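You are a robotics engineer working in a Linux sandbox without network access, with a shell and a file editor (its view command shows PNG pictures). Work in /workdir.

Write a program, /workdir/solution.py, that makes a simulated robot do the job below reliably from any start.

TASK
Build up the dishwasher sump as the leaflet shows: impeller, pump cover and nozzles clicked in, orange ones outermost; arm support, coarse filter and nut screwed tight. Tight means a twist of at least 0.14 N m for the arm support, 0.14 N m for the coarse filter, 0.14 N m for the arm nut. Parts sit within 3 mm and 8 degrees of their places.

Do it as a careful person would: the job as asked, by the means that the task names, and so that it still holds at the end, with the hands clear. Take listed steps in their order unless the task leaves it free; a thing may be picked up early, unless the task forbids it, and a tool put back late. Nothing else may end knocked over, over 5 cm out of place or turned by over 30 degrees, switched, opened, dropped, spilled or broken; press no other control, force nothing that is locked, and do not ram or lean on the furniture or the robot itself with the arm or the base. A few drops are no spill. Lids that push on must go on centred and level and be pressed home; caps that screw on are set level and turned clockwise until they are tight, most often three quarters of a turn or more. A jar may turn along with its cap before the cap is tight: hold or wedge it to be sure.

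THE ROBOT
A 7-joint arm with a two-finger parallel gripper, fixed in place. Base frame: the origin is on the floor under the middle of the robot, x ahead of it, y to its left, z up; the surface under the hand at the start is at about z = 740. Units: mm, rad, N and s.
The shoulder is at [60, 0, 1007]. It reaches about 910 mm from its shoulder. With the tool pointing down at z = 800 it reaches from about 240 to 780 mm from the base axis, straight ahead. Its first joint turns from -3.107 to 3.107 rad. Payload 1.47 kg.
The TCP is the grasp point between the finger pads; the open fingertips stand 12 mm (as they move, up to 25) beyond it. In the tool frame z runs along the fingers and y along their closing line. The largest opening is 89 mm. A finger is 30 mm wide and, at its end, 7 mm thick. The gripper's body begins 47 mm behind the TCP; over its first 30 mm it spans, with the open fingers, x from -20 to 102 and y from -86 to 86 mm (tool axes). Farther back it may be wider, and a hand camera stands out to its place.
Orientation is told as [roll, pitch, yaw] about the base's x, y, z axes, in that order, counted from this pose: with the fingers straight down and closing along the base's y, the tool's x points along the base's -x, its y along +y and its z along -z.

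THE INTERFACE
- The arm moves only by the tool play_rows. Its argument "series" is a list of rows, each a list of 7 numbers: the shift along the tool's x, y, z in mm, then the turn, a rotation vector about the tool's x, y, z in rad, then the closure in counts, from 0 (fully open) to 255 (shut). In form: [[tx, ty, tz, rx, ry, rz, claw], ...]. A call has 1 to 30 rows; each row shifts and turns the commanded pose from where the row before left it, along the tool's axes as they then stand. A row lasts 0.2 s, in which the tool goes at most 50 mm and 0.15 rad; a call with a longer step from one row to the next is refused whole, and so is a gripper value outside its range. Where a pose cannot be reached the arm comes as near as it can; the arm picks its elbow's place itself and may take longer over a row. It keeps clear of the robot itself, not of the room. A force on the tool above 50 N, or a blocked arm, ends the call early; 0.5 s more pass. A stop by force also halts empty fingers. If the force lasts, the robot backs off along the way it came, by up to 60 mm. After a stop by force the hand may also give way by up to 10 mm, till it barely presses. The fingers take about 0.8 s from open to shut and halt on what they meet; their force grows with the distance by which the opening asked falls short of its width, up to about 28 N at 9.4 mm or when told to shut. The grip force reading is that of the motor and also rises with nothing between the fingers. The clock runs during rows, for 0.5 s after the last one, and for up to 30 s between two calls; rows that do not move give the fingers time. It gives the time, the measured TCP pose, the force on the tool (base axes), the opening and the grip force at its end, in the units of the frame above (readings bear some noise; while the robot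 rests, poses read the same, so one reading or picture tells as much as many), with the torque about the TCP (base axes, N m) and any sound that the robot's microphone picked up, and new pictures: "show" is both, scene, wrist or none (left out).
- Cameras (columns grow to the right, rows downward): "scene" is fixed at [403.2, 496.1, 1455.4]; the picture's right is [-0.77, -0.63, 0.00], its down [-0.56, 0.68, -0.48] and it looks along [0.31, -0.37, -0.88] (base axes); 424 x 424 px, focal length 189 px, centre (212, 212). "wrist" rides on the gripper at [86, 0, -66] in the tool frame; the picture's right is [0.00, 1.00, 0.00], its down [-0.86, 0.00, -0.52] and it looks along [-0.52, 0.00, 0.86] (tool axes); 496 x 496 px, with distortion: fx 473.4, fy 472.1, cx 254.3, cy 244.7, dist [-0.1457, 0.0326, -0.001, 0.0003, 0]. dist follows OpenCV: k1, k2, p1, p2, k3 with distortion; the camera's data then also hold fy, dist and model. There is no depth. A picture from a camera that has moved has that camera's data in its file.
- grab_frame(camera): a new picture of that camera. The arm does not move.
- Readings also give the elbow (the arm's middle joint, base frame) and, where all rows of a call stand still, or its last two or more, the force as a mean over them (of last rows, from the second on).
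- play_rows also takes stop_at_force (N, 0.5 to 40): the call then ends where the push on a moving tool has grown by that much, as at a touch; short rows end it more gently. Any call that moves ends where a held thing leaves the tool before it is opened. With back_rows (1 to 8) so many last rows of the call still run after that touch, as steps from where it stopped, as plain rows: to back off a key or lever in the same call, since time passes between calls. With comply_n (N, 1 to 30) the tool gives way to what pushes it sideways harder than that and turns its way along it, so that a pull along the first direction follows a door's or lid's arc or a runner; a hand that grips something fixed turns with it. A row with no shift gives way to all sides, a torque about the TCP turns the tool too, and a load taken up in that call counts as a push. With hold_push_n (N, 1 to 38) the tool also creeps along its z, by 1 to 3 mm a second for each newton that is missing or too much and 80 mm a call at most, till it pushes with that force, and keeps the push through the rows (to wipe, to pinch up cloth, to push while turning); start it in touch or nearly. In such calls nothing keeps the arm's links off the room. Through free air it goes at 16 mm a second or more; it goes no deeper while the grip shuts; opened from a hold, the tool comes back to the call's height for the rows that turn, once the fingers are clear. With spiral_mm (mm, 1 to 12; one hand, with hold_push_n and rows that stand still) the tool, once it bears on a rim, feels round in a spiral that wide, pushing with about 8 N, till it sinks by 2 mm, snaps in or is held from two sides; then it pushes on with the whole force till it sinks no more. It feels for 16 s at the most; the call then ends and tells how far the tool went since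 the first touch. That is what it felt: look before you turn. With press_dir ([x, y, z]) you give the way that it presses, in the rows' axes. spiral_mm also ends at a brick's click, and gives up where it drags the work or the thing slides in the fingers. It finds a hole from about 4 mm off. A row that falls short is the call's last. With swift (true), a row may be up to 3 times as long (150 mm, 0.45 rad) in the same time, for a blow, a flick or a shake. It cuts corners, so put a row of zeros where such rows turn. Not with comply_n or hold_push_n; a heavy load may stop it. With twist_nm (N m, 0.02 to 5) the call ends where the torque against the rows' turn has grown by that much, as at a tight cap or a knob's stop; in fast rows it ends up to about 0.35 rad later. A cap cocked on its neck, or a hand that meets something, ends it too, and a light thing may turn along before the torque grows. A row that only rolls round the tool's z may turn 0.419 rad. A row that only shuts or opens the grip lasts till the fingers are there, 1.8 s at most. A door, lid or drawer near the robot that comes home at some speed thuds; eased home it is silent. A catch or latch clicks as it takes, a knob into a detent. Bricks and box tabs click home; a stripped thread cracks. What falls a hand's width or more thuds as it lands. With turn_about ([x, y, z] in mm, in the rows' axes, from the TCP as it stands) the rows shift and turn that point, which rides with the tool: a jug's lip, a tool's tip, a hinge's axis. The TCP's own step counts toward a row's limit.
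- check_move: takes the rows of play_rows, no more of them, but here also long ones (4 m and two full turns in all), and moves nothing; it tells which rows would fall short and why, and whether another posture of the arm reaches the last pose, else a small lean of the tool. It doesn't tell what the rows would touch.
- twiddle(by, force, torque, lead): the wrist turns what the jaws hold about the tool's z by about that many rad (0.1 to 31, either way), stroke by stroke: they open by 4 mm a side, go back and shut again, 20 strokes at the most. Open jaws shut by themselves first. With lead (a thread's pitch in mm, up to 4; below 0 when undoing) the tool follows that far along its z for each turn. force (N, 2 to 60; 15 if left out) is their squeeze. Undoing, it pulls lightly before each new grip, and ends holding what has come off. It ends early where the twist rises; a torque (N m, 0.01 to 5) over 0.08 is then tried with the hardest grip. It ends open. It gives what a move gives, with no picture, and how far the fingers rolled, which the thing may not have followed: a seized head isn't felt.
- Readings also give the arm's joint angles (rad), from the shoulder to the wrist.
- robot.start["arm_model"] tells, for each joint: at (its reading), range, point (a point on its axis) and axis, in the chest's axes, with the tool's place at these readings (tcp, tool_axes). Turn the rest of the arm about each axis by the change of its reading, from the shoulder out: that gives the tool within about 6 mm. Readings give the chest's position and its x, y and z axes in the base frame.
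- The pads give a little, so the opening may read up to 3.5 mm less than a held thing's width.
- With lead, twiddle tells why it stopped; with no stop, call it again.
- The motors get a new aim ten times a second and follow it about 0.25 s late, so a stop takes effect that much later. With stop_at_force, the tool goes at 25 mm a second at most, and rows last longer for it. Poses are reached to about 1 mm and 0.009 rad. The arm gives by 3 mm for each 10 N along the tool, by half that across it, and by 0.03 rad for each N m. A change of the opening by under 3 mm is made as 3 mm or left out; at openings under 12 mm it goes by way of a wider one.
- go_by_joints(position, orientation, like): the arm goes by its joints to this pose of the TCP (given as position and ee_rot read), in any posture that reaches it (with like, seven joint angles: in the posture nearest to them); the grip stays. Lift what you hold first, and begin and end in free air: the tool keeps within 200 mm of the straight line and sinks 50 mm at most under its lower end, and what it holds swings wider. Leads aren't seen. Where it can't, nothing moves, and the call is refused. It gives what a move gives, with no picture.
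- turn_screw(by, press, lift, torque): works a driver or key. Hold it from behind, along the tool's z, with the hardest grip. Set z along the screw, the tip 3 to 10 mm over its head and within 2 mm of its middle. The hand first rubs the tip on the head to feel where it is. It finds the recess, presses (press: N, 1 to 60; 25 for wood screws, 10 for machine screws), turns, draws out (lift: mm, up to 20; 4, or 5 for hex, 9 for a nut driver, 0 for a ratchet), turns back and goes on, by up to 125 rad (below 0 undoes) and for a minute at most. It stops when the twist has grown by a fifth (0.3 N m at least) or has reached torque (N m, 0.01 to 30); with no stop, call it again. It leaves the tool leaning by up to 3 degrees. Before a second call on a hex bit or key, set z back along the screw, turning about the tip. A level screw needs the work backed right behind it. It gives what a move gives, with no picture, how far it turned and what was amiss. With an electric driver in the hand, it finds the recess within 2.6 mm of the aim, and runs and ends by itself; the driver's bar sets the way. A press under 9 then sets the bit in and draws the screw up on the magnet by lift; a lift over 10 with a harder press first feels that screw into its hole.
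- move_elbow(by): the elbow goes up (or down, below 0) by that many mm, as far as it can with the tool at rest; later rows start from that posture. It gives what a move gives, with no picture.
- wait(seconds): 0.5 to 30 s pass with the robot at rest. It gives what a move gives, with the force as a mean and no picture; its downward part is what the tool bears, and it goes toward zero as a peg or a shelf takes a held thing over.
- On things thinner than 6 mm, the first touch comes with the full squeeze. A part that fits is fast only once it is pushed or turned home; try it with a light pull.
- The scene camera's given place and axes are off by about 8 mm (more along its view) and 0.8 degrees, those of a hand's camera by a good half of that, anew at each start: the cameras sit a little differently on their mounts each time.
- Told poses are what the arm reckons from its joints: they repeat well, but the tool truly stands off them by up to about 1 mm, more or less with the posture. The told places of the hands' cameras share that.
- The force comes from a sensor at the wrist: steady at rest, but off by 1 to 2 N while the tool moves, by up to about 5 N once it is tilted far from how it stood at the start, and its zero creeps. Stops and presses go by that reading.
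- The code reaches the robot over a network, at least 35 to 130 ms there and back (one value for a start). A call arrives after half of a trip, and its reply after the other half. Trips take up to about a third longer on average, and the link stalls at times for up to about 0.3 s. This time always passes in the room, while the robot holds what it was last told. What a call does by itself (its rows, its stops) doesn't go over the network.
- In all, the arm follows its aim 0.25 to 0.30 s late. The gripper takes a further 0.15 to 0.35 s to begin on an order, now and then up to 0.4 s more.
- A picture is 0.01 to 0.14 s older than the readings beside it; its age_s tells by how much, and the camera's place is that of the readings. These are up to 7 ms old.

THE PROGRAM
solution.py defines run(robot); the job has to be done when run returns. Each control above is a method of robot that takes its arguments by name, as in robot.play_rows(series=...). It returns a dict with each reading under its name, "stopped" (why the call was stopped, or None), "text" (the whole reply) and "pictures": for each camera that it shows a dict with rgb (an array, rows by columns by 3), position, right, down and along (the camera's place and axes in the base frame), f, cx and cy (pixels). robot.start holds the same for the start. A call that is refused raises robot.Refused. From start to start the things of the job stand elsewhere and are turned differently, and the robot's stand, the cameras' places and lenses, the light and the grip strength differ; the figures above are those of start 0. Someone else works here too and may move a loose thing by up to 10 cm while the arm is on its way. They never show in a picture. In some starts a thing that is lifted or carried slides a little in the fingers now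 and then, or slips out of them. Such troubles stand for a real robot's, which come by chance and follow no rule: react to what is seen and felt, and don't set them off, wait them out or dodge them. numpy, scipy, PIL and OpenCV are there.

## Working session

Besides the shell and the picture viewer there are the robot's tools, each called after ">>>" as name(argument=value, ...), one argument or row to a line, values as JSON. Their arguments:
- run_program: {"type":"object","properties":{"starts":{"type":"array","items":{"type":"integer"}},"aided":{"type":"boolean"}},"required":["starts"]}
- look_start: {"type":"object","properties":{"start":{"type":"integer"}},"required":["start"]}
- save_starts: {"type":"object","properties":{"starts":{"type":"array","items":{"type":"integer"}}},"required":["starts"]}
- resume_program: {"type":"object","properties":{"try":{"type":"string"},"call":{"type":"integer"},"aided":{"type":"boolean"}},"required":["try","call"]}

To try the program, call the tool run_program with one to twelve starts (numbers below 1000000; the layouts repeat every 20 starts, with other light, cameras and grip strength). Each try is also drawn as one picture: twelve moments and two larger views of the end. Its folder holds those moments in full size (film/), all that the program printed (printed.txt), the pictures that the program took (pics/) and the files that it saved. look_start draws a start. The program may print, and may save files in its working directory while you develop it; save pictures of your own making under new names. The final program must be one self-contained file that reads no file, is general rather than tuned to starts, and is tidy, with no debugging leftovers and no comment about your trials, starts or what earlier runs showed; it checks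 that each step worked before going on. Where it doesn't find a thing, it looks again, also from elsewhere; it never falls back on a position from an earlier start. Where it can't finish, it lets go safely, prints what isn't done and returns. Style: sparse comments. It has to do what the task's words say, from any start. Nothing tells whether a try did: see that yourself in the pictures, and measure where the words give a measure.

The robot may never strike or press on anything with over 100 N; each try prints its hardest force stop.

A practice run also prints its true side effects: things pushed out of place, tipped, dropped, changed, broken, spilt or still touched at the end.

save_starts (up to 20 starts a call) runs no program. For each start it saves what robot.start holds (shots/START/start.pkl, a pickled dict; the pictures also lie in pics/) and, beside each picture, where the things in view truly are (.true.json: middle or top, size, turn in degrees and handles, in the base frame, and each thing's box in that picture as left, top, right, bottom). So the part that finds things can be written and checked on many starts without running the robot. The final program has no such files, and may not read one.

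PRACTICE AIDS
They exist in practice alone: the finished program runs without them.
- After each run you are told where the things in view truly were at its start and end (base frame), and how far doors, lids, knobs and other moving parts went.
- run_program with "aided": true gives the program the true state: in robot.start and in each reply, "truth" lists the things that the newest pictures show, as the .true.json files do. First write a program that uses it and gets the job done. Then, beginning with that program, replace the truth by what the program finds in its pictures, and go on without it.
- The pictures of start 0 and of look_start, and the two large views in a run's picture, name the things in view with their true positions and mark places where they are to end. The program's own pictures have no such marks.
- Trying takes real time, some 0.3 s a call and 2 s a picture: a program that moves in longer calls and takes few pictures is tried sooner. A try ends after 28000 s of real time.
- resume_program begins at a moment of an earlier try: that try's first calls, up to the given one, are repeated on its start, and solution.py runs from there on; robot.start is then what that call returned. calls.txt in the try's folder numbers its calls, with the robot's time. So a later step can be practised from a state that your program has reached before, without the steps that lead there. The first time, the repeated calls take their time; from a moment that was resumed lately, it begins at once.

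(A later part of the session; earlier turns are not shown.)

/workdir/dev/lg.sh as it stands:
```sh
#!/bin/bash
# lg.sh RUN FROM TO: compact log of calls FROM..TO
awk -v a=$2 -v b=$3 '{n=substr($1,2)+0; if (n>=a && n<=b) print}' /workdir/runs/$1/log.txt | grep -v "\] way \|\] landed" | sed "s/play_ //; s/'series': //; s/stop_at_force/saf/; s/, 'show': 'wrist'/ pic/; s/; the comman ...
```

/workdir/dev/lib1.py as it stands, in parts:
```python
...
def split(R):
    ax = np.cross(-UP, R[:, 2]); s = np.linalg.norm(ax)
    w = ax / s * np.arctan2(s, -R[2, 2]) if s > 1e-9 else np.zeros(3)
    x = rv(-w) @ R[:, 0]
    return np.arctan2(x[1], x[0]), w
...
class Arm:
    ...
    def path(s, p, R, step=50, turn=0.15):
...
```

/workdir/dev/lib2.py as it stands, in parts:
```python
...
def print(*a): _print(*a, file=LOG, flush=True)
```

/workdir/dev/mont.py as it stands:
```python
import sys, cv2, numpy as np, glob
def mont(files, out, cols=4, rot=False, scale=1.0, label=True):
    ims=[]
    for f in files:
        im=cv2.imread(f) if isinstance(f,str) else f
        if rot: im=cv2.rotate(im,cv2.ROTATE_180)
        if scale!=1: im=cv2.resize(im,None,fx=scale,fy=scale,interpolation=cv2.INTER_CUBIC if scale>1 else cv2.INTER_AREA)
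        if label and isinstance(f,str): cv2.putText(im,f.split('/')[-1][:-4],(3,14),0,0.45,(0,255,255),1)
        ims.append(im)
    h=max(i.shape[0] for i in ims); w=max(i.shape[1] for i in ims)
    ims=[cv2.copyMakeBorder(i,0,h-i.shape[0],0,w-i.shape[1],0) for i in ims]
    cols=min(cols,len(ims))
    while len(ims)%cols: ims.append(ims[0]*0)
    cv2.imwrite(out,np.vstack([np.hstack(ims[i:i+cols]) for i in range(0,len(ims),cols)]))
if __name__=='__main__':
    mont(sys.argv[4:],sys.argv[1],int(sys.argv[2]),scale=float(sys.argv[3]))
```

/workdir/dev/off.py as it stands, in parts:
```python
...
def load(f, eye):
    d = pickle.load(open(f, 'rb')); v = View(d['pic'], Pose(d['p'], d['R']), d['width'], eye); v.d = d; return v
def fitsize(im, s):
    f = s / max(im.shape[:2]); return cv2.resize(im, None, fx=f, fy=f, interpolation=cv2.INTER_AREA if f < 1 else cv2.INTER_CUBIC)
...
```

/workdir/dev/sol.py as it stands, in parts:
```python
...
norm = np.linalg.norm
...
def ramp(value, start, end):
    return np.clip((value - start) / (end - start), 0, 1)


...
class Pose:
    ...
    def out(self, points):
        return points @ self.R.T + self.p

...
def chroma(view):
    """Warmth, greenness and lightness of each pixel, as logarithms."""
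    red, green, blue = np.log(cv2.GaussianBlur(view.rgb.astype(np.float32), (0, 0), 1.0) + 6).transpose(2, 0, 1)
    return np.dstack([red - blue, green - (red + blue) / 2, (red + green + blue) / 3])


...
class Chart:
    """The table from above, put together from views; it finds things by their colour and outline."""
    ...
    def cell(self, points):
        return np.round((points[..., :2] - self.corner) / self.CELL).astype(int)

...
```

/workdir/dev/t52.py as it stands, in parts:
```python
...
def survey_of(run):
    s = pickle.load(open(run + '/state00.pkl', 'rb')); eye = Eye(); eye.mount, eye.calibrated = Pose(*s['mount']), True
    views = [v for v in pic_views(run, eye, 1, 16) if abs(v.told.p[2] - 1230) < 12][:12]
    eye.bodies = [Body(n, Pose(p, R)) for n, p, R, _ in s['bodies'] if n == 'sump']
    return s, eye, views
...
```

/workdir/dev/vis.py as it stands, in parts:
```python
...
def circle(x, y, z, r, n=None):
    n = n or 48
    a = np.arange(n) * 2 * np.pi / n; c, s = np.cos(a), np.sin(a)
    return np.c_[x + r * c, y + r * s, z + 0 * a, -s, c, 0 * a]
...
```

```bash
cd /workdir; bash dev/lg.sh 035_start194 252 267 | cut -c1-220; echo; bash dev/lg.sh 035_start207 232 246 | cut -c1-220
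```

```text
[252 607] . {1} p [598.9, 170.9, 859.7] F [-0.4 -0.5 3.3] T [0.02, 0.09, 0.05] w 20.0 
[253 609] . {4} p [599.1, 170.9, 904.6] F [ 0.8 -0.4 -0.6] T [0.07, 0.13, 0.01] w 20.0 
[254 610] . {1 pic} p [599.0, 170.9, 904.4] F [ 0.7 -0.3 -0.2] T [0.03, 0.15, 0.01] w 20.0 
[254 610] seated #76 coarse filter share 0.70 tool [ 0.51 -0.11 -0.44] rot [-0. 0. -1.77] ERR [-0.36 -1.2 -0.62] tilt 0.0/0.0 yaw -35.2/145.0
[254 610] === STEP 8 bearing ring after call 254 cpu 62
[254 610] route bearing ring [508.16 641.45 744.34] Hold(width=36, low=2, high=10, across=None, along=0.0) 20.0 2.203801403871969 [323.72 411.46 739.34] False
[255 614] . {1} p [599.0, 170.9, 904.4] F [ 0.6 -0.4 -0.3] T [0.06, 0.08, 0.01] w 49.9 
[256 618] . {15 pic} p [501.7, 631.3, 811.7] F [ 0.7 0.4 -0.1] T [-0.03, 0.15, 0.05] w 49.9 
[256 618] measure #77 bearing ring share 0.76 tool [0.84 0.59 0.31] rot [0. 0. 0.] ERR [ 0.12 -1.07 -0.66] tilt 0.0/0.0 yaw 0.0/-137.0
[257 619] . {1} p [504.5, 635.4, 797.2] F [ 0.7 -0.3 -0.4] T [0.04, 0.1, 0.04] w 49.9 
[258 622] . {6, 'saf': 9} p [509.5, 645.0, 768.5] F [ 0.7 -0.2 -0.2] T [0.0, 0.08, 0.04] w 49.9 
[259 624] . {1} p [509.5, 645.0, 768.7] F [ 0.7 -0.2 -0.2] T [0.04, 0.1, 0.05] w 34.8 
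[260 625] . {3} p [508.3, 645.3, 808.3] F [ 0.8 -0.3 0.1] T [0.02, 0.1, 0.05] w 34.8 
[261 628] . {11 pic} p [324.7, 412.8, 803.0] F [ 0.8 -0.3 -0.4] T [0.03, 0.1, 0.05] w 34.8 
[261 628] still #78 bearing ring share 0.63 tool [-0.98 0.01 0. ] rot [0. 0. 0.] ERR [-1.17 -1.48 -0.7 ] tilt 0.0/0.0 yaw 0.0/-137.0
[261 628] sunk #79 bearing ring share 0.61 tool [-0.09 0.09 -0.89] rot [-0. -0.74 -0. ] ERR [-0.84 -1.05 0.45] tilt 0.7/0.0 yaw -0.0/-137.0
[261 628] slid #80 bearing ring share 0.67 tool [-1.01 0.01 -0. ] rot [ 0. -1.23 0. ] ERR [-1.18 -1.5 -0.7 ] tilt 1.2/0.0 yaw -0.0/-137.0
[261 628] load [np.float64(0.6), np.float64(0.58), np.float64(0.63)]
[262 629] . {1} p [325.3, 413.6, 780.1] F [ 0.7 -0.4 -0.6] T [0.05, 0.08, 0.06] w 34.8 
[263 631] . {8, 'saf': 3} p [324.8, 413.6, 769.1] F [0.8 0. 0.3] T [-0.02, 0.12, 0.05] w 34.8 STOP in row 6: 
[263 631] put down [-0.54 -0.71 -0.01]
[264 632] . {1} p [324.8, 413.6, 769.0] F [ 0.8 -0.1 0. ] T [-0.03, 0.1, 0.04] w 46.0 {'heard': 'thud'} 
[265 633] . {3} p [316.1, 399.3, 810.9] F [ 0.7 -0.6 -0.1] T [0.06, 0.09, 0.05] w 46.0 {'heard': 'thud'} 
[265 633] route bearing ring [323.72 411.46 744.34] Hold(width=36, low=2, high=10, across=None, along=0.0) 0.0 1.3501621445917076 None False
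[266 635] . {1} p [316.5, 399.4, 810.6] F [ 0.8 -0.3 -0.1] T [0.03, 0.1, 0.05] w 49.9 
[267 636] . {5 pic} p [323.7, 411.8, 811.0] F [ 0.5 -0.7 -0.4] T [0.07, 0.05, 0.01] w 49.9 
[267 636] measure #81 bearing ring share 0.13 tool [ 4.06 -7.07 0.01] rot [0. 0. 0.] 

[232 568] . {19 pic} p [650.5, 35.1, 946.1] F [-0.5 -0.4 0.6] T [0.02, -0.04, 0.0] w 35.6 
[232 568] still #68 bearing ring share 0.61 tool [ 0.01 -0.09 -0. ] rot [0. 0. 0.] ERR [-0.11 -0.76 -1.88] tilt 0.1/0.0 yaw -89.7/-143.0
[232 568] sunk #69 bearing ring share 0.61 tool [ 0.01 -0.09 0.01] rot [-0. 0.09 -0. ] ERR [-0.11 -0.76 -1.89] tilt 0.1/0.0 yaw -89.7/-143.0
[232 568] slid #70 bearing ring share 0.64 tool [-0.76 -0.11 0.7 ] rot [ 0. -0.16 0. ] ERR [-0.88 -0.75 -2.58] tilt 0.3/0.0 yaw -89.7/-143.0
[232 568] load [np.float64(0.6), np.float64(0.61), np.float64(0.57)]
[232 568] base #71 sump share 0.72 tool [-0.08 0.03 0. ] rot [-0. -0. -0.11] ERR [-0.14 -0.08 -0.78] tilt 0.0/0.0 yaw -89.8/-90.0
[233 569] . {2} p [650.2, 34.9, 927.2] F [-0.4 -0.4 0.6] T [0.05, -0.06, -0.02] w 35.6 
[234 572] . {18, 'saf': 4} p [651.0, 35.0, 906.8] F [-0.8 -0.1 0.5] T [-0.01, -0.06, -0.01] w 35.6 STOP in row 7: 
[234 572] contact [ 1.31 0.21 36.09]
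[235 573] . {3} p [651.1, 35.0, 907.1] F [-0.7 0. 0.4] T [-0.01, -0.1, -0.01] w 35.6 
[236 574] . {1 pic} p [651.1, 35.0, 907.0] F [-0.7 0. 0.4] T [0.0, -0.08, -0.01] w 35.6 
[236 574] here #72 bearing ring share 0.75 tool [-0.87 0.12 0. ] rot [0. 0. 0.] ERR [-0.38 0. -1.99] tilt 0.1/1.0 yaw -89.7/-142.0
[236 574] there #73 bearing ring share 0.13 tool [-1.04 0.53 36.29] rot [0.06 0.02 0.14] ERR [ -0.62 -0.3 -38.28] tilt 0.0/1.0 yaw -89.8/-142.0
[237 582] . {5, 'hold_push_n': 9, 'spiral_mm': 4} p [650.0, 34.3, 899.9] F [-1.8 0.1 7.7] T [-0.02, -0.13, -0.02] w 35.2 STOP in row 5: it sank and bears again, or is held from two sides
[238 583] . {11, 'saf': 4} p [650.0, 34.4, 899.6] F [-0.9 0.2 0.3] T [-0.01, -0.12, -0.01] w 35.2 STOP in row 3: 
[238 583] contact [ 0.78 -0.35 28.9 ]
[239 584] . {3} p [650.0, 34.4, 899.7] F [-1. 0.2 0.2] T [-0.04, -0.12, -0.02] w 35.2 
[240 585] . {1 pic} p [650.0, 34.4, 899.8] F [-1.1 0.2 0.3] T [-0.01, -0.14, -0.01] w 35.2 
[240 585] here #74 bearing ring share 0.33 tool [ 0.13 0.56 -0. ] rot [0. 0. 0.] ERR [ 0.9 -0.98 -2.18] tilt 1.0/13.0 yaw -90.4/-137.0
[240 585] there #75 bearing ring share 0.10 tool [-0.61 -0.16 29.09] rot [-0.05 -1.01 -0.56] ERR [ 0.62 -0.12 -31.28] tilt 0.0/13.0 yaw -89.8/-137.0
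[241 592] . {5, 'hold_push_n': 9, 'spiral_mm': 4} p [648.4, 34.0, 897.0] F [-2.2 0. 7.6] T [0.01, -0.08, -0.01] w 34.8 STOP in row 5: it sank and bears again, or is held from two sides
[242 593] . {10, 'saf': 4} p [648.1, 34.0, 894.8] F [-0.4 -0.2 -2.2] T [0.01, -0.13, -0.01] w 34.8 STOP in row 3: 
[242 593] contact [-0.32 -0.64 24.14]
[243 594] . {3} p [648.1, 34.0, 895.0] F [-0.8 -0.2 -2.8] T [0.03, -0.12, -0.01] w 34.8 
[244 595] . {1 pic} p [648.1, 34.0, 895.2] F [-1.2 -0.2 -2.8] T [0.01, -0.12, -0.01] w 34.8 
[244 595] here #76 bearing ring share 0.37 tool [-0.01 0.24 -0. ] rot [0. 0. 0.] ERR [ 0.51 -0.98 -2.75] tilt 2.8/8.0 yaw -90.2/-136.0
[244 595] there #77 bearing ring share 0.09 tool [-1.67 0.29 24.48] rot [-0.28 -2.79 -0.36] ERR [ 0. -0.81 -27.28] tilt 0.0/8.0 yaw -89.8/-136.0
[244 595] TROUBLE the bearing ring did not go in
[245 597] . {3} p [648.2, 33.7, 895.4] F [-1.4 -0.2 -2.4] T [0.02, -0.1, -0.01] w 34.8 
[246 598] . {4} p [648.9, 34.1, 936.7] F [-0.8 -0.1 0. ] T [0.02, -0.11, -0.01] w 34.8 
```

```bash
cd /workdir/dev; cat > t63.py <<'E'
from t52 import *
run = '/workdir/runs/035_start194'
s, eye, views = survey_of(run); chart = Chart(views, s['wood'], s['level']); print(s['table'], chart.table)
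im = np.uint8(np.dstack([chart.layers['grey'], chart.layers['wood'], chart.seen * 0.3 + 0.5 * chart.layers['wood']]) * 255)
cv2.polylines(im, [chart.cell(s['table'])[:, ::-1].astype(np.int32)], True, (0, 0, 255), 1)
cv2.circle(im, tuple(map(int, chart.cell(np.array([324., 411]))[::-1])), 9, (255, 0, 255), 1)
w = cv2.imread(run + '/o081_measure_bearingring.jpg'); w2 = views[1].rgb[..., ::-1]; w3 = views[2].rgb[..., ::-1]
top = fitsize(im, 980); out = np.zeros((top.shape[0] + 400, 1200, 3), np.uint8); out[:top.shape[0], :top.shape[1]] = top
out[-400:] = np.hstack([cv2.resize(x, (400, 400)) for x in (w, w2, w3)]); cv2.imwrite('/workdir/tmp/a.png', out)
E
python3 t63.py
```

```text
[[ 203.72 -619.25]
 [1007.35 -628.54]
 [1022.62  691.93]
 [ 218.98  701.22]] [[ 203.72 -619.25]
 [1007.35 -628.54]
 [1022.62  691.93]
 [ 218.98  701.22]]
```

View /workdir/tmp/a.png

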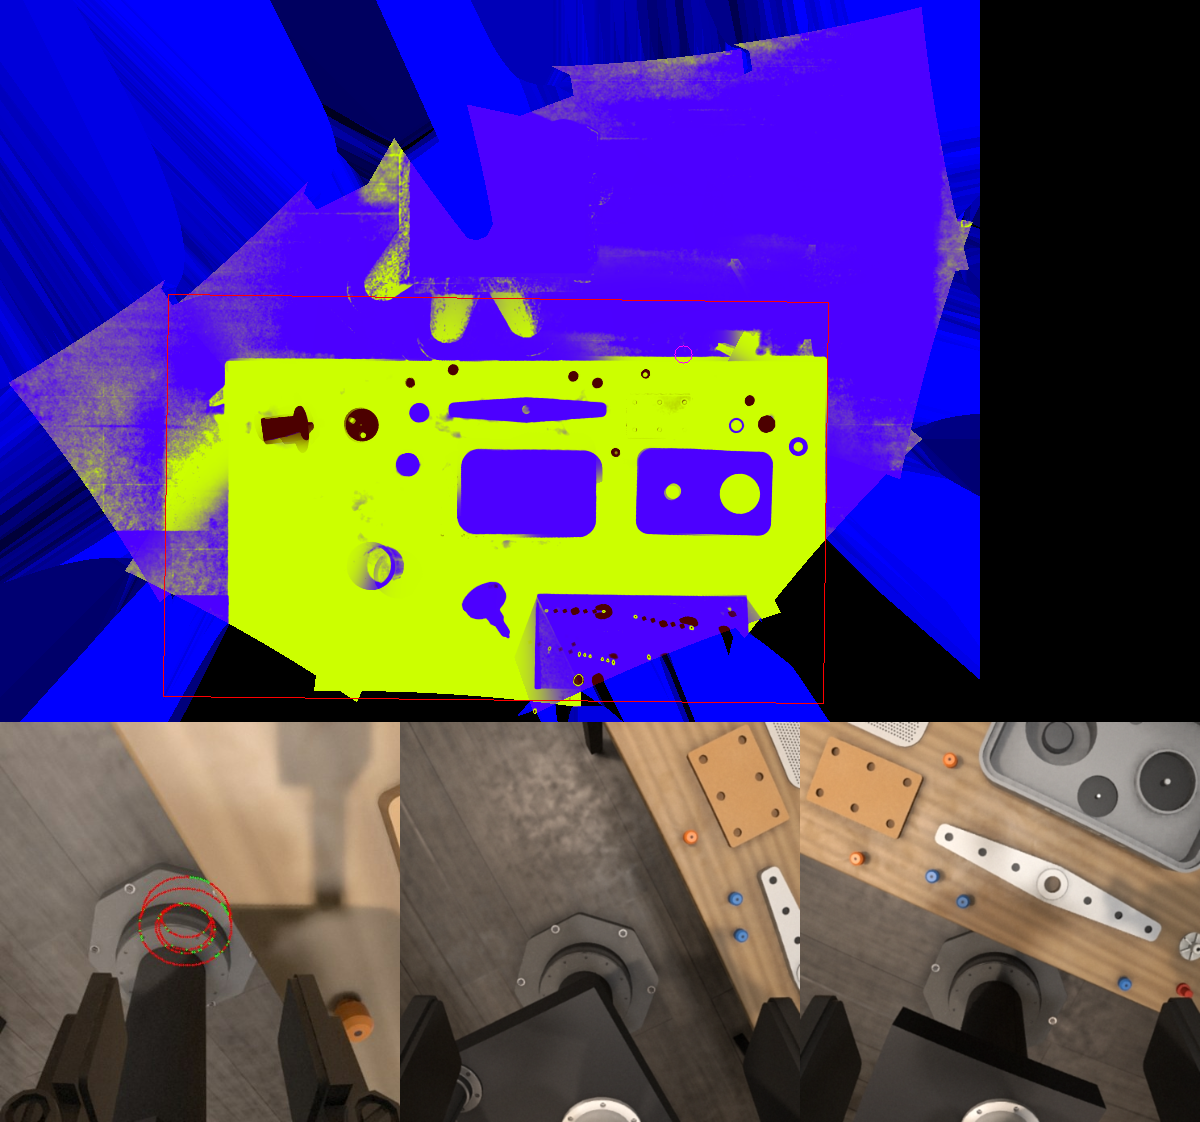

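```bash
cd /workdir/dev; cat > t64.py <<'E'
from t52 import *
runs = [r for r in sorted(glob.glob('/workdir/runs/0[23][0-9]_start*')) if os.path.exists(r + '/state00.pkl') and len(glob.glob(r + '/pics/*_wrist.png')) > 13]
k = int(sys.argv[1]); os.makedirs('/workdir/tmp/tab', exist_ok=True)
for run in runs[k::2]:
    s, eye, views = survey_of(run)
    if len(views) < 8: continue
    old = sol.colours
    def colours2(view, wood):
        c = (chroma(view) - wood); L = old(view, wood)
        return {'wood': L['wood'], 'tan': L['tan'], 'warm': ramp(c[..., 0], -0.5, 0.5), 'light': ramp(c[..., 2], -2, 0.5)}
    sol.colours = colours2
    chart = Chart(views, s['wood'], s['level']); sol.colours = old
    pickle.dump(dict(layers={n: np.uint8(np.clip(l, 0, 1) * 255) for n, l in chart.layers.items()}, seen=chart.seen, corner=chart.corner, table=chart.table, wood=s['wood'], bodies=s['bodies']), open('/workdir/tmp/tab/%s.pkl' % run[14:], 'wb'))
E
export OMP_NUM_THREADS=1 OPENBLAS_NUM_THREADS=1; python3 t64.py 0 & python3 t64.py 1; wait; ls ../tmp/tab | wc -l
python3 - <<'E'
import pickle, glob, numpy as np, collections
G=collections.defaultdict(list)
for f in sorted(glob.glob('/workdir/tmp/tab/*.pkl')):
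    d=pickle.load(open(f,'rb')); t=d['table']; e=[t[(i+1)%4]-t[i] for i in range(4)]
    near=min(abs(e[i][0]*t[i][1]-e[i][1]*t[i][0])/np.linalg.norm(e[i]) for i in range(4))
    G[int(f.split('start')[1][:-4])%20].append('%d/%dx%d'%(near,*sorted([np.linalg.norm(e[0]),np.linalg.norm(e[1])])))
for k in sorted(G): print(k,G[k])
E
```

```text
63
0 ['279/698x1254', '283/695x1213', '283/695x1213', '284/695x1220', '238/740x1320', '279/700x1323']
1 ['213/716x1290', '229/700x1214']
2 ['276/704x1207', '280/700x1255', '269/712x1273']
3 ['284/695x1215', '213/764x1350', '283/695x1237']
4 ['325/687x1204', '324/700x1207', '311/699x1314']
5 ['283/696x1255', '283/695x1265', '282/698x1324', '217/760x1260']
6 ['283/695x1207', '283/693x1207', '284/692x1206', '209/768x1208', '283/696x1206']
7 ['365/648x1288', '373/641x1237', '377/640x1231']
8 ['329/697x1332', '329/697x1347']
9 ['156/727x1320', '186/695x1215']
10 ['317/703x1213', '330/694x1223', '326/686x1225']
11 ['183/695x1213', '184/694x1206', '184/694x1206', '184/696x1252', '178/702x1244']
12 ['367/632x1248', '378/626x1255', '379/637x1198']
13 ['216/761x1373', '213/766x1384', '283/695x1269']
14 ['315/717x1297', '210/803x1320']
15 ['368/647x1246', '367/662x1292', '341/670x1360']
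16 ['282/695x1199', '282/697x1384']
17 ['235/692x1210', '236/691x1207']
18 ['235/694x1204', '236/693x1204', '168/763x1267', '191/740x1210']
19 ['230/700x1222', '236/693x1245', '235/694x1296']
```

```bash
cd /workdir/dev; cat > t65.py <<'E'
import pickle, glob, numpy as np, cv2, sys
from mont import mont
def corners(d):
    L = {k: v / 255 for k, v in d['layers'].items()}
    light = L['light'] * 2.5 - 2; warm = L['warm'] - 0.5
    mask = np.uint8((L['wood'] > 0.8) & (light > -0.45) & (warm > -0.12))
    bare = cv2.morphologyEx(mask, cv2.MORPH_OPEN, np.ones((7, 7)))
    labels = cv2.connectedComponents(cv2.dilate(bare, np.ones((31, 31))))[1] * bare
    cells = np.argwhere(labels == np.bincount(labels[labels > 0]).argmax())
    return cv2.boxPoints(cv2.minAreaRect(np.float32(cells))) * 2 + d['corner'], bare, light, warm
ims = []
for f in sorted(glob.glob('/workdir/tmp/tab/*.pkl'), key=lambda f: int(f.split('start')[1][:-4]) % 20):
    d = pickle.load(open(f, 'rb')); t, bare, light, warm = corners(d); e = [t[(i+1)%4]-t[i] for i in range(4)]
    near = min(abs(e[i][0]*t[i][1]-e[i][1]*t[i][0])/np.linalg.norm(e[i]) for i in range(4))
    print(int(f.split('start')[1][:-4]) % 20, '%d/%dx%d' % (near, *sorted([np.linalg.norm(e[0]), np.linalg.norm(e[1])])), end='; ')
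    im = np.dstack([d['layers']['warm'] * d['seen'], np.uint8(bare * 200), d['layers']['light'] * d['seen']]).copy()
    cv2.polylines(im, [((t - d['corner']) / 2)[:, ::-1].astype(np.int32)], True, (255, 255, 255), 3)
    ims.append(cv2.resize(im, (200, 150), interpolation=cv2.INTER_AREA))
ims += [ims[0] * 0] * (-len(ims) % 8)
cv2.imwrite('/workdir/tmp/a.png', np.vstack([np.hstack(ims[i:i + 8]) for i in range(0, len(ims), 8)]))
E
python3 t65.py
```

```text
0 284/687x1199; 0 283/691x1200; 0 284/687x1198; 0 286/690x1197; 0 284/691x1198; 0 283/691x1199; 1 236/691x1198; 1 235/692x1202; 2 283/693x1201; 2 283/692x1199; 2 285/693x1200; 3 284/691x1198; 3 285/687x1198; 3 284/692x1198; 4 331/682x1199; 4 331/692x1199; 4 331/678x1199; 5 285/691x1198; 5 285/693x1198; 5 284/690x1198; 5 284/690x1200; 6 284/688x1200; 6 284/691x1200; 6 285/686x1199; 6 284/689x1198; 6 285/688x1199; 7 381/631x1200; 7 383/630x1202; 7 382/636x1200; 8 332/683x1194; 8 333/685x1196; 9 186/692x1198; 9 189/690x1199; 10 332/689x1199; 10 332/676x1200; 10 332/674x1200; 11 187/690x1199; 11 184/691x1197; 11 187/689x1197; 11 188/689x1195; 11 184/692x1198; 12 384/622x1194; 12 382/636x1194; 12 381/624x1196; 13 284/693x1195; 13 285/692x1195; 13 284/691x1194; 14 332/678x1199; 14 331/686x1201; 15 380/648x1198; 15 380/636x1198; 15 383/640x1198; 16 284/692x1196; 16 281/691x1191; 17 235/690x1202; 17 236/690x1202; 18 236/691x1200; 18 237/689x1199; 18 236/690x1200; 18 235/691x1200; 19 236/691x1198; 19 237/690x1200; 19 237/690x1201; 
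```

View /workdir/tmp/a.png

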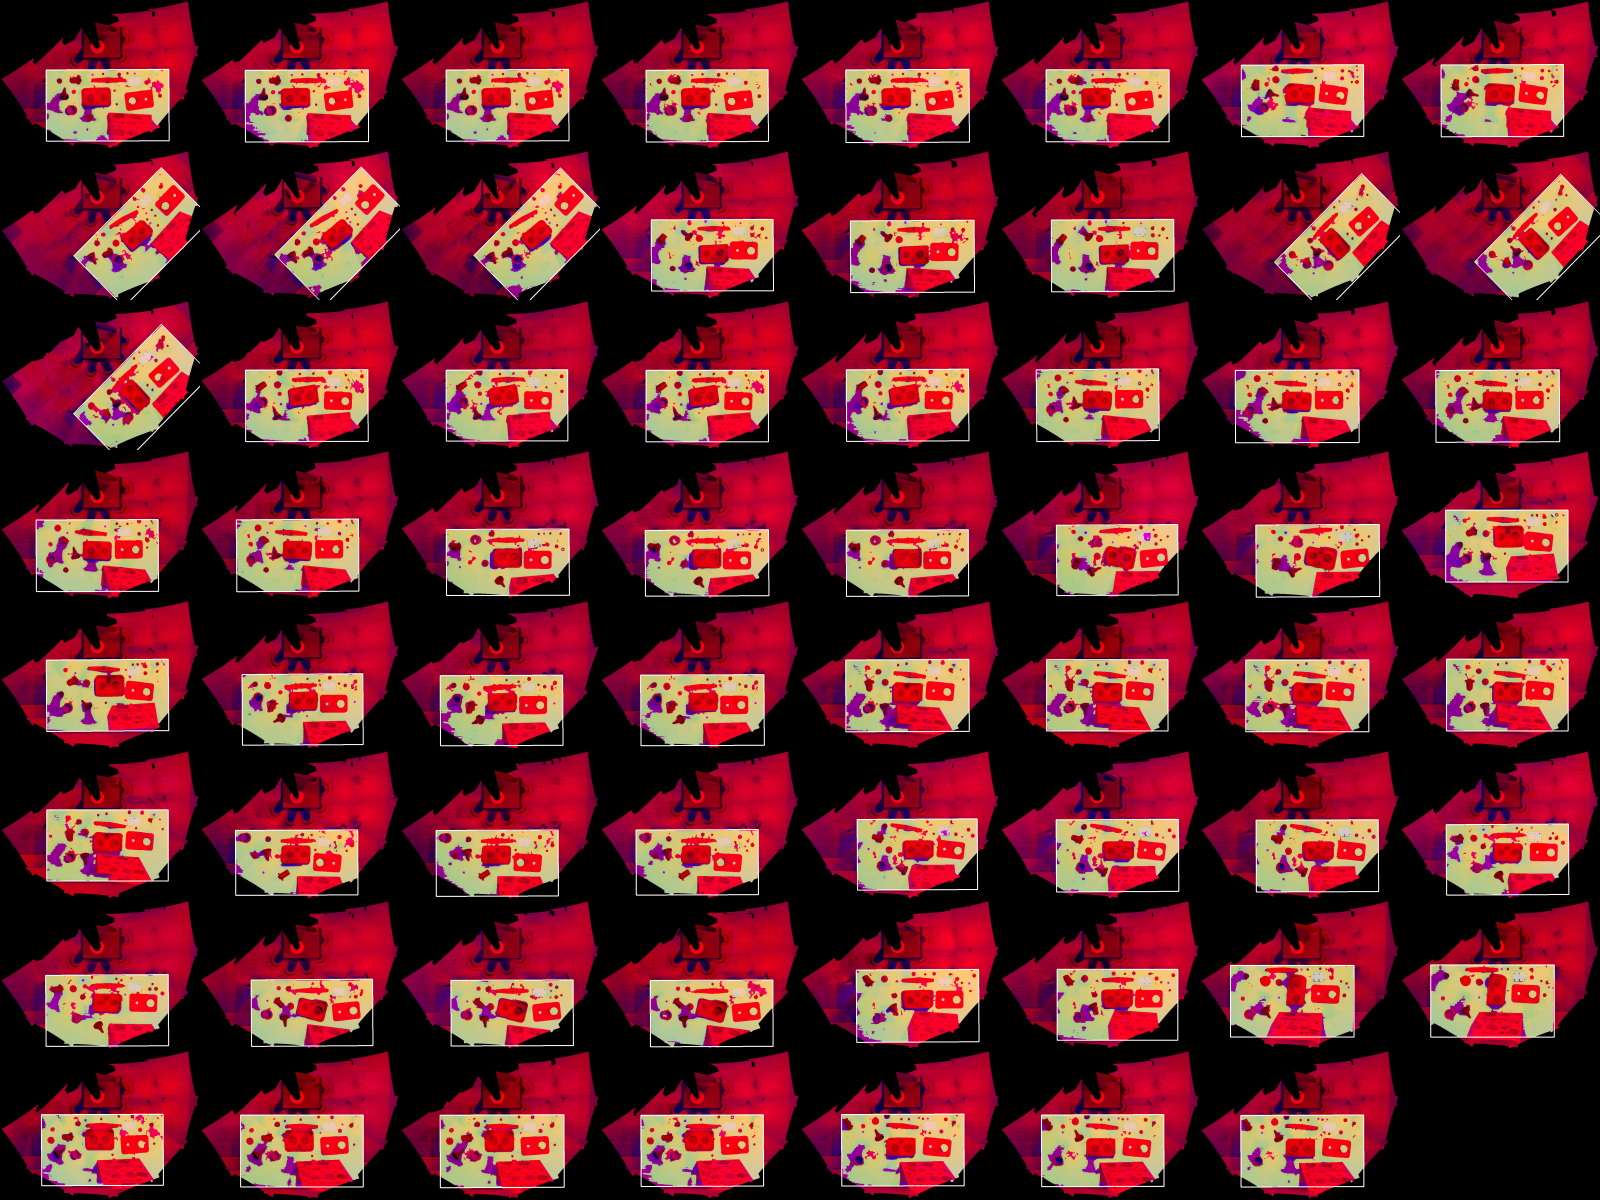

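```bash
cd /workdir/dev; ls; wc -l src/*.py; cat build.py
```

```text
build.py
hooks.py
lg.sh
lib0.py
lib1.py
lib2.py
m_parts.py
m_sump.py
mock.py
mock2.py
mon.sh
mont.py
off.py
sol.py
src
src_v1
src_v2
src_v3
src_v4
src_v5
src_v6
sumry.py
t1.py
t10.py
t11.py
t12.py
t13.py
t2.py
t20.py
t21.py
t22.py
t23.py
t24.py
t3.py
t30.py
t31.py
t32.py
t33.py
t4.py
t40.py
t41.py
t42.py
t43.py
t44.py
t45.py
t46.py
t47.py
t48.py
t49.py
t5.py
t50.py
t51.py
t52.py
t53.py
t54.py
t55.py
t56.py
t57.py
t6.py
t60.py
t61.py
t62.py
t63.py
t64.py
t65.py
t7.py
t8.py
t9.py
tune.py
tune2.py
vis.py
vw.py
x1.py
x_collect.py
x_drop.py
x_near.py
x_ref.py
x_sump.py
   105 src/a_base.py
   190 src/b_shapes.py
   148 src/c_arm.py
   213 src/d_vision.py
   294 src/e_find.py
   315 src/f_plan.py
   299 src/g_work.py
   401 src/h_job.py
  1965 total
import sys, glob, re, base64, os
def source(final=False, extra=None, state=None, sets=()):
    parts = [open(f).read().rstrip('\n') for f in sorted(glob.glob('/workdir/dev/src/*.py'))]
    if not final: parts.insert(1, open('/workdir/dev/hooks.py').read())
    if extra: parts.append(open(extra).read())
    if state: parts.append('RESUME = %r' % base64.b64encode(open(state, 'rb').read()))
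    parts += list(sets)
    s = '\n\n\n'.join(parts) + '\n'
    if final: s = ''.join(l for l in s.splitlines(True) if not l.rstrip().endswith('#dev'))
    return s
if __name__ == '__main__':
    a = sys.argv[1:]; final = '--final' in a
    extra = next((x for x in a if x.endswith('.py')), None); state = next((x for x in a if x.endswith('.pkl')), None)
    open('/workdir/solution.py', 'w').write(source(final, extra, state, [x for x in a if '=' in x]))
    compile(open('/workdir/solution.py').read(), 'solution.py', 'exec')
    if state:
        import pickle; print('resume at call', pickle.load(open(state, 'rb'))['calls'])
```

```bash
cd /workdir/dev; cat src/e_find.py
```

```text
def chroma(view):
    """Warmth, greenness and lightness of each pixel, as logarithms."""
    red, green, blue = np.log(cv2.GaussianBlur(view.rgb.astype(np.float32), (0, 0), 1.0) + 6).transpose(2, 0, 1)
    return np.dstack([red - blue, green - (red + blue) / 2, (red + green + blue) / 3])


def table_tint(views):
    """The wood's colour: that of the warmer pixels."""
    tints = np.vstack([chroma(view)[::4, ::4].reshape(-1, 3) for view in views])
    split = tints[:, 0].mean()
    for _ in range(8):
        warm = tints[:, 0] > split
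        split = (np.median(tints[warm, 0]) + np.median(tints[~warm, 0])) / 2
    return np.median(tints[warm], axis=0)


def colours(view, wood):
    """How far each pixel is of each colour, from 0 to 1."""
    warm, green, light = (chroma(view) - wood).astype(np.float32).transpose(2, 0, 1)
    layers = {'blue': ramp(-warm, 0.56, 0.72), 'green': ramp(green, 0.1, 0.18),
              'red': ramp(-green, 0.16, 0.25) * ramp(warm, 0.1, 0.3)}
    layers['orange'] = ramp(warm, 0.26, 0.42) * (1 - layers['red'])
    plain = 1 - np.max(list(layers.values()), axis=0)
    grey = ramp(-warm, 0.14, 0.28) * plain
    bare = plain - grey
    grey *= cv2.erode(plain, np.ones((5, 5)))
    light -= cv2.blur(light * bare, (71, 71)) / (cv2.blur(bare, (71, 71)) + 0.01)
    white = grey * ramp(light, 0.0, 0.25)
    layers.update(grey=grey, white=white, dark=np.maximum(grey - white, bare * ramp(light, -0.5, -0.9)),
                  wood=bare, tan=bare * ramp(warm, -0.1, 0.25))
    return layers


def tint(eye, body, pose, view, layer):
    """How much of the body's visible surface has the layer's colour."""
    points = pose.out(body.shape.skin[::3])
    points = points[eye.unhidden(points, view, [(body.shape, pose)] + [(other.shape, other.pose) for other in eye.bodies])]
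    column, row = np.round(view.project(points)).astype(int).T
    return layer[row, column].mean() if len(points) > 0.02 * len(body.shape.skin) else 0.0


def spill(body, pose, view, layer):
    """How much of the colour lies just outside the body, which tells a nozzle from the middle of the nut."""
    hull = cv2.convexHull(np.float32(view.project(pose.out(body.shape.skin)))).reshape(1, -1, 2)
    return cv2.remap(layer, 1.45 * hull - 0.45 * hull.mean(1), None, cv2.INTER_LINEAR).mean()


def loose_moves(shape, pose, reach, angle):
    """The ways in which a resting thing may be off."""
    turns = shape.period or abs(pose.axis[2]) < 0.99
    return [slide(X, reach), slide(Y, reach)] + [spin(Z, angle)] * bool(turns)


def inset(table, point):
    """How far the point is inside the corners of the table."""
    return cv2.pointPolygonTest(np.float32(table), (float(point[0]), float(point[1])), True)


class Chart:
    """The table from above, put together from views; it finds things by their colour and outline."""
    CELL = 2.0

    def __init__(self, views, wood, level, table=None):
        self.views, self.level = views, level
        self.painted = [{name: np.uint8(255.5 * layer) for name, layer in colours(view, wood).items()} for view in views]
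        frames = [view.ground(np.array([[0, 0], [0, 1], [1, 0], [1, 1.0]]) * view.size, level)[:, :2] for view in views]
        frames = [np.clip(frame, view.camera.p[:2] - 450, view.camera.p[:2] + 450) for frame, view in zip(frames, views)]
        self.corner = np.min(frames, axis=(0, 1))
        size = self.cell(np.max(frames, axis=(0, 1))) + 1
        self.layers = {name: np.zeros(size, np.float32) for name in self.painted[0]}
        weights = np.full(size, 1e-30, np.float32)
        for view, frame, painted in zip(views, frames, self.painted):
            patch = tuple(map(slice, self.cell(frame.min(0)), self.cell(frame.max(0))))
            spots = np.mgrid[patch].transpose(1, 2, 0) * self.CELL + self.corner
            points = np.dstack([spots, np.full(spots.shape[:2], level + 10)])
            weight = view.shows(points.reshape(-1, 3)).reshape(spots.shape[:2])
            weight = weight * np.exp(-norm(spots - view.camera.p[:2], axis=2) / 25)
            pixels = view.project(points).astype(np.float32)
            weights[patch] += weight
            for name, layer in painted.items():
                self.layers[name][patch] += weight / 255 * cv2.remap(layer, pixels, None, cv2.INTER_LINEAR)
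        self.seen = weights > 1e-25
        nearest = tuple(distance_transform_edt(~self.seen, return_distances=False, return_indices=True))
        self.layers = {name: (layer / weights)[nearest] for name, layer in self.layers.items()}
        self.layers['wood'] *= self.seen
        self.table = self.table_corners() if table is None else table

    def table_corners(self):
        bare = cv2.morphologyEx(np.uint8(self.layers['wood'] > 0.8), cv2.MORPH_OPEN, np.ones((7, 7)))
        labels = cv2.connectedComponents(cv2.dilate(bare, np.ones((31, 31))))[1] * bare
        cells = np.argwhere(labels == np.bincount(labels[labels > 0]).argmax())
        return cv2.boxPoints(cv2.minAreaRect(np.float32(cells))) * self.CELL + self.corner

    def fill(self, mask, points, value):
        return cv2.fillConvexPoly(mask, cv2.convexHull(self.cell(points)[:, ::-1].astype(np.int32)), value)

    def cell(self, points):
        return np.round((points[..., :2] - self.corner) / self.CELL).astype(int)

    def stencil(self, shape, pose):
        """Weights that set the shape's lower part, as seen from above, against its surroundings."""
        half = int(1.3 * shape.radius / self.CELL) + 8
        points = pose.out(shape.skin)
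        height = np.minimum(points[:, 2:] - self.level, 110)
        cells = np.round(points[:, :2] * (1 + (height - 10) / 450) / self.CELL).astype(int) + half
        whole, inner = np.zeros((2, 2 * half + 1, 2 * half + 1), np.uint8)
        whole[tuple(cells.T)] = inner[tuple(cells[height[:, 0] < 110].T)] = 1
        whole, inner = (cv2.fillConvexPoly(mask, cv2.convexHull(cv2.findNonZero(mask)), 1) if shape.main.core.any()
                        else cv2.morphologyEx(mask, cv2.MORPH_CLOSE, np.ones((3, 3))) for mask in (whole, inner))
        outer = cv2.dilate(inner, cv2.getStructuringElement(cv2.MORPH_ELLIPSE, (11, 11))) > whole
        return np.float32(inner / inner.sum() - outer / outer.sum())

    def seeds(self, shape, tilts, taken, count):
        """Resting poses at which the shape's colour stands out in its form."""
        free = np.ones(self.layers['wood'].shape, np.uint8)
        for body in taken:
            self.fill(free, body.skin(), 0)
        layer, found = self.layers[shape.colour] * free, []
        free &= self.fill(np.zeros_like(free), self.table, 1) & self.seen
        for tilt in tilts:
            span = 2 * np.pi if tilt % np.pi else shape.period * (shape.radius > 70)
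            best, yaws = np.zeros((2, *layer.shape), np.float32)
            for yaw in np.arange(0, span or 0.1, np.pi / np.clip(shape.radius // 8, 4, 18)):
                stencil = self.stencil(shape, shape.resting(np.zeros(2), yaw, tilt, self.level))
                score = cv2.filter2D(layer, -1, stencil, borderType=cv2.BORDER_REPLICATE) * free
                yaws[score > best] = yaw
                best = np.maximum(best, score)
            peaks = np.argwhere((best == maximum_filter(best, int(min(shape.radius, 80) / self.CELL))) & (best > 0.12))
            for i, j in sorted(peaks, key=lambda peak: -best[tuple(peak)])[:count]:
                spot = self.corner + self.CELL * np.array([i, j])
                ways = yaws[i, j] + np.array([0, np.pi] if span > 4 else [0])
                found += [(best[i, j], shape.resting(spot, way, tilt, self.level)) for way in ways]
        return [pose for score, pose in found if score > (0.2 if shape.small else 0.45) * max(seed[0] for seed in found)]

    def nearest_views(self, body):
        points = body.skin()[::7]
        merit = [view.shows(points).mean() - norm(view.camera.p - body.middle) / 1000 for view in self.views]
        order = np.argsort(merit)[::-1][:2]
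        return [i for i in order if i == order[0] or self.views[i].shows(points).mean() > 0.3]

    def weigh(self, eye, body):
        """Fits the body to the views; tells how well its edges and its colour agree with them."""
        shape, chosen = body.shape, self.nearest_views(body)[:2 if eye.calibrated else 1]
        views = [self.views[i] for i in chosen]
        reach = min(5 + 0.2 * np.ptp(body.skin()[:, 2]) + 0.06 * shape.radius, 36)
        moves = loose_moves(shape, body.pose, reach, 25 / shape.radius)
        body.pose, share = eye.fit(body, views, moves, fine=[] if eye.calibrated else [slide(Z, 15)])
        if shape.period and shape.radius < 70:
            body.pose, share = eye.fit(body, views, [spin(body.pose.axis, shape.period / 2)], fine=moves[:2])
        points = body.skin()[::3]
        shown = np.any([view.shows(points) for view in views], axis=0).mean()
        placed = np.mean([inset(self.table, point) > 0 for point in points[::len(points) // 40]])
        layers = [self.painted[i][shape.colour] / np.float32(255) for i in chosen[:1 + shape.small]]
        colour = max(tint(eye, body, body.pose, view, layer) for view, layer in zip(views, layers))
        if shape.small and shape.colour == 'blue':
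            colour -= 1.5 * spill(body, body.pose, views[0], layers[0])
        return share * placed * np.sqrt(ramp(colour, 0.15, 1) * ramp(shown, 0, 0.7))

    def find(self, eye, names):
        """Adds those of the named things that the chart shows to the eye's bodies."""
        names, found, kinds = list(names), [], 2 if len(names) > 1 else None
        for large in ('sump', 'filter screen', 'spray arm', 'leaflet', 'coarse filter', 'arm support', 'fine filter', None):
            guesses = []
            for name in sorted(set(names) & {large} if large else set(names)):
                for pose in self.seeds(SHAPES[name], SHAPES[name].tilts[:kinds], eye.bodies, names.count(name) + 3):
                    body = Body(name, pose)
                    guesses.append((self.weigh(eye, body), body))
            for merit, body in sorted(guesses, key=lambda guess: -guess[0]):
                clear = all(gap(body.skin()[::5] * [1, 1, 0], other.skin() * [1, 1, 0]) > 3 for other in eye.bodies
                            if other.name == body.name or norm(other.middle - body.middle) < 25)
                seen(body, merit, clear and body.name in names)  #dev
                if body.name in names and merit > 0.3 and clear:
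                    names.remove(body.name)
                    found.append(body)
                    eye.bodies.append(body)
            names = [name for name in names if name != large]
        return found


class Scan:
    """Finds a part that has fallen on to the sump or beside it, at any height and tilt."""
    SHIFTS, TIPS = [slide(X, 7), slide(Y, 7), slide(Z, 6)], [spin(X, 0.2), spin(Y, 0.2)]

    def __init__(self, eye, wood, name):
        self.eye, self.wood, self.body, self.shape = eye, wood, Body(name, Pose()), SHAPES[name]
        self.blockers = [(body.shape, body.pose) for body in eye.bodies]
        self.rise = min(self.shape.height / 2, self.shape.high[0])
        self.vivid = self.shape.colour not in ('white', 'grey', 'dark')
        self.known_edges = functools.cache(self.known_edges)

    def known_edges(self, view):
        """A mask of the edges that known bodies account for."""
        mask = np.zeros(view.size[::-1], np.uint8)
        for body in self.eye.bodies:
            edges = self.eye.outline(body, body.pose, view, 4000)
            ends = [view.project(body.pose.out(edges[:, :3] + side * body.shape.step * edges[:, 3:])) for side in (-0.6, 0.6)]
            cv2.polylines(mask, np.round(np.stack(ends, 1)).astype(np.int32), False, 1, 3)
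        return mask

    def colour_votes(self, view, points):
        """How far a patch of the part's size and colour stands out at the points, known bodies apart."""
        size = 1.2 * self.shape.radius * view.focal[0] / np.median(norm(points - view.camera.p, axis=1))
        known = np.zeros(view.size[::-1], np.uint8)
        for other in self.eye.bodies:
            if other.shape.colour == self.shape.colour:
                skin = other.skin()
                known[tuple(view.project(skin[self.eye.unhidden(skin, view, self.blockers)]).astype(int).T[::-1])] = 1
        layer = colours(view, self.wood)[self.shape.colour] * (1 - cv2.morphologyEx(known, cv2.MORPH_CLOSE, np.ones((11, 11))))
        column, row = view.project(points).astype(int).T
        return (cv2.GaussianBlur(layer, (0, 0), size / 3) - 0.5 * cv2.GaussianBlur(layer, (0, 0), size))[row, column]

    def edge_votes(self, view, points):
        """How far a circle of the part's size runs round the points, known edges apart."""
        field = cv2.GaussianBlur(view.field(1) * (1 - self.known_edges(view))[..., None], (0, 0), 3)
        votes = 0
        for angle in np.arange(24) * np.pi / 12:
            rim = points + (self.shape.high[0] - 1) * flat(angle)
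            pixels = view.project(rim)
            twice = 2 * bearing((view.project(rim + flat(angle + np.pi / 2)) - pixels).T)
            column, row = np.clip(pixels, 0, view.size - 1).astype(int).T
            votes -= field[row, column, 0] * np.cos(twice) + field[row, column, 1] * np.sin(twice)
        return votes / 24

    def spots(self, sump, views):
        """The likeliest places for the part's middle, over the sump's surfaces and the table round it."""
        table = sump.pose.out(np.mgrid[-280:280:4, -220:220:4, 0:1].reshape(3, -1).T)
        points = np.vstack([table] + [body.skin() for body in self.eye.bodies if body is sump or body.carrier])
        points += Z * self.rise
        votes, voters = np.zeros((2, len(points)))
        for view in views:
            shown = self.eye.unhidden(points, view, self.blockers)
            votes[shown] += (self.colour_votes if self.vivid else self.edge_votes)(view, points[shown])
            voters += shown
        score, spots = votes / (voters + 0.7), []
        self.top = []  #dev
        while score.max() > 0.08 and len(spots) < 4:
            spots.append(points[score.argmax()])
            self.top.append(score.max())  #dev
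            score[norm(points - spots[-1], axis=1) < 1.5 * self.shape.radius] = 0
        return spots

    def leaning(self, middle, R=np.eye(3)):
        """Poses about a middle: upright, and leaning every way."""
        turns = [R] + [turn(flat(yaw) * 9 / self.shape.radius) @ R for yaw in np.arange(0, 6.2, np.pi / 5)]
        return [Pose(middle - R @ self.shape.middle, R) for R in turns]

    def polish(self, pose, views):
        """Fits all that is free about the pose."""
        moves = [*self.SHIFTS, spin(pose.R[:, 0], 0.3), spin(pose.R[:, 1], 0.3)]
        if self.shape.period:
            pose, _ = self.eye.fit(self.body, views[:2], [spin(pose.axis, self.shape.period / 2)], pose, self.SHIFTS)
            moves.append(spin(pose.axis, 0.1))
        for spread in 4, 2:
            pose, _ = self.eye.refine(self.body, pose, views, np.array(moves), spread)
        return pose

    def merit(self, pose, views, layers):
        """How well the part's edges and colour show at the pose, and no known body's."""
        body, counts, shares, new = self.body, [], [], []
        for view in views:
            column, row = view.project(pose.out(self.eye.outline(body, pose, view)[:, :3])).astype(int).T
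            counts.append(min(len(row), 60) + 1e-9)
            new += list(1 - self.known_edges(view)[row, column])
            shares.append(self.eye.refine(body, pose, [view], np.array([slide(axis, 0.25) for axis in view.camera.R.T[:2]]), 1.5)[1])
        if sum(counts) < 30:
            return 0.0
        colour, stray = max((tint(self.eye, body, pose, *pair), spill(body, pose, *pair)) for pair in zip(views, layers))
        share = np.average(shares, weights=counts) + 0.12 * self.vivid * ramp(colour - stray, 0.4, 0.7)
        self.notes = np.average(shares, weights=counts), np.mean(new), colour, stray  #dev
        return share * ramp(sum(counts), 30, 110) * ramp(np.mean(new), 0.2, 0.5) * ramp(colour, 0.1, 0.4)

    def best(self, poses, views, floor, moves, fine=()):
        """The best fit above the floor that starts from any of the poses, and its merit."""
        views = sorted(views, key=lambda view: -len(self.eye.outline(self.body, poses[0], view)))[:4]
        layers = [colours(view, self.wood)[self.shape.colour if self.vivid else 'grey'] for view in views]
        rough = [self.eye.fit(self.body, views[:3], moves, pose, fine) for pose in poses]
        fits = [self.polish(pose, views) for pose, _ in sorted(rough, key=lambda fit: -fit[1])[:8]]
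        fits = [(pose, self.merit(pose, views, layers) * (pose.out(self.shape.skin)[:, 2].min() > floor - 3)) for pose in fits]
        scanned(self, fits, views, poses)  #dev
        self.merit(max(fits, key=lambda fit: fit[1])[0], views, layers)  #dev
        return max(fits, key=lambda fit: fit[1])

    def over_seat(self, seat, step, views):
        """The best fit in the seat, or on the way down to it."""
        poses = self.leaning(seat.out(self.shape.middle) + Z * (step.travel / 2 + 5), seat.R)
        return max(self.best([seat + Z * step.catch / 2], views, seat.p[2], [slide(X, 2), slide(Y, 2), slide(Z, step.catch / 2 + 2)]),
                   self.best(poses, views, seat.p[2], [slide(X, 9), slide(Y, 9), slide(Z, step.travel / 2 + 6)], self.TIPS),
                   key=lambda fit: fit[1])

    def at_spot(self, spot, views):
        level = spot[2] - self.rise
        if len(self.shape.tilts) > 1:
            return self.best(self.shape.all_rests(spot, level), views, level - 20, [*self.SHIFTS[:2], spin(Z, 0.45)], [slide(Z, 2)])
        return self.best(self.leaning(spot), views, level - 20, self.SHIFTS, self.TIPS)
```

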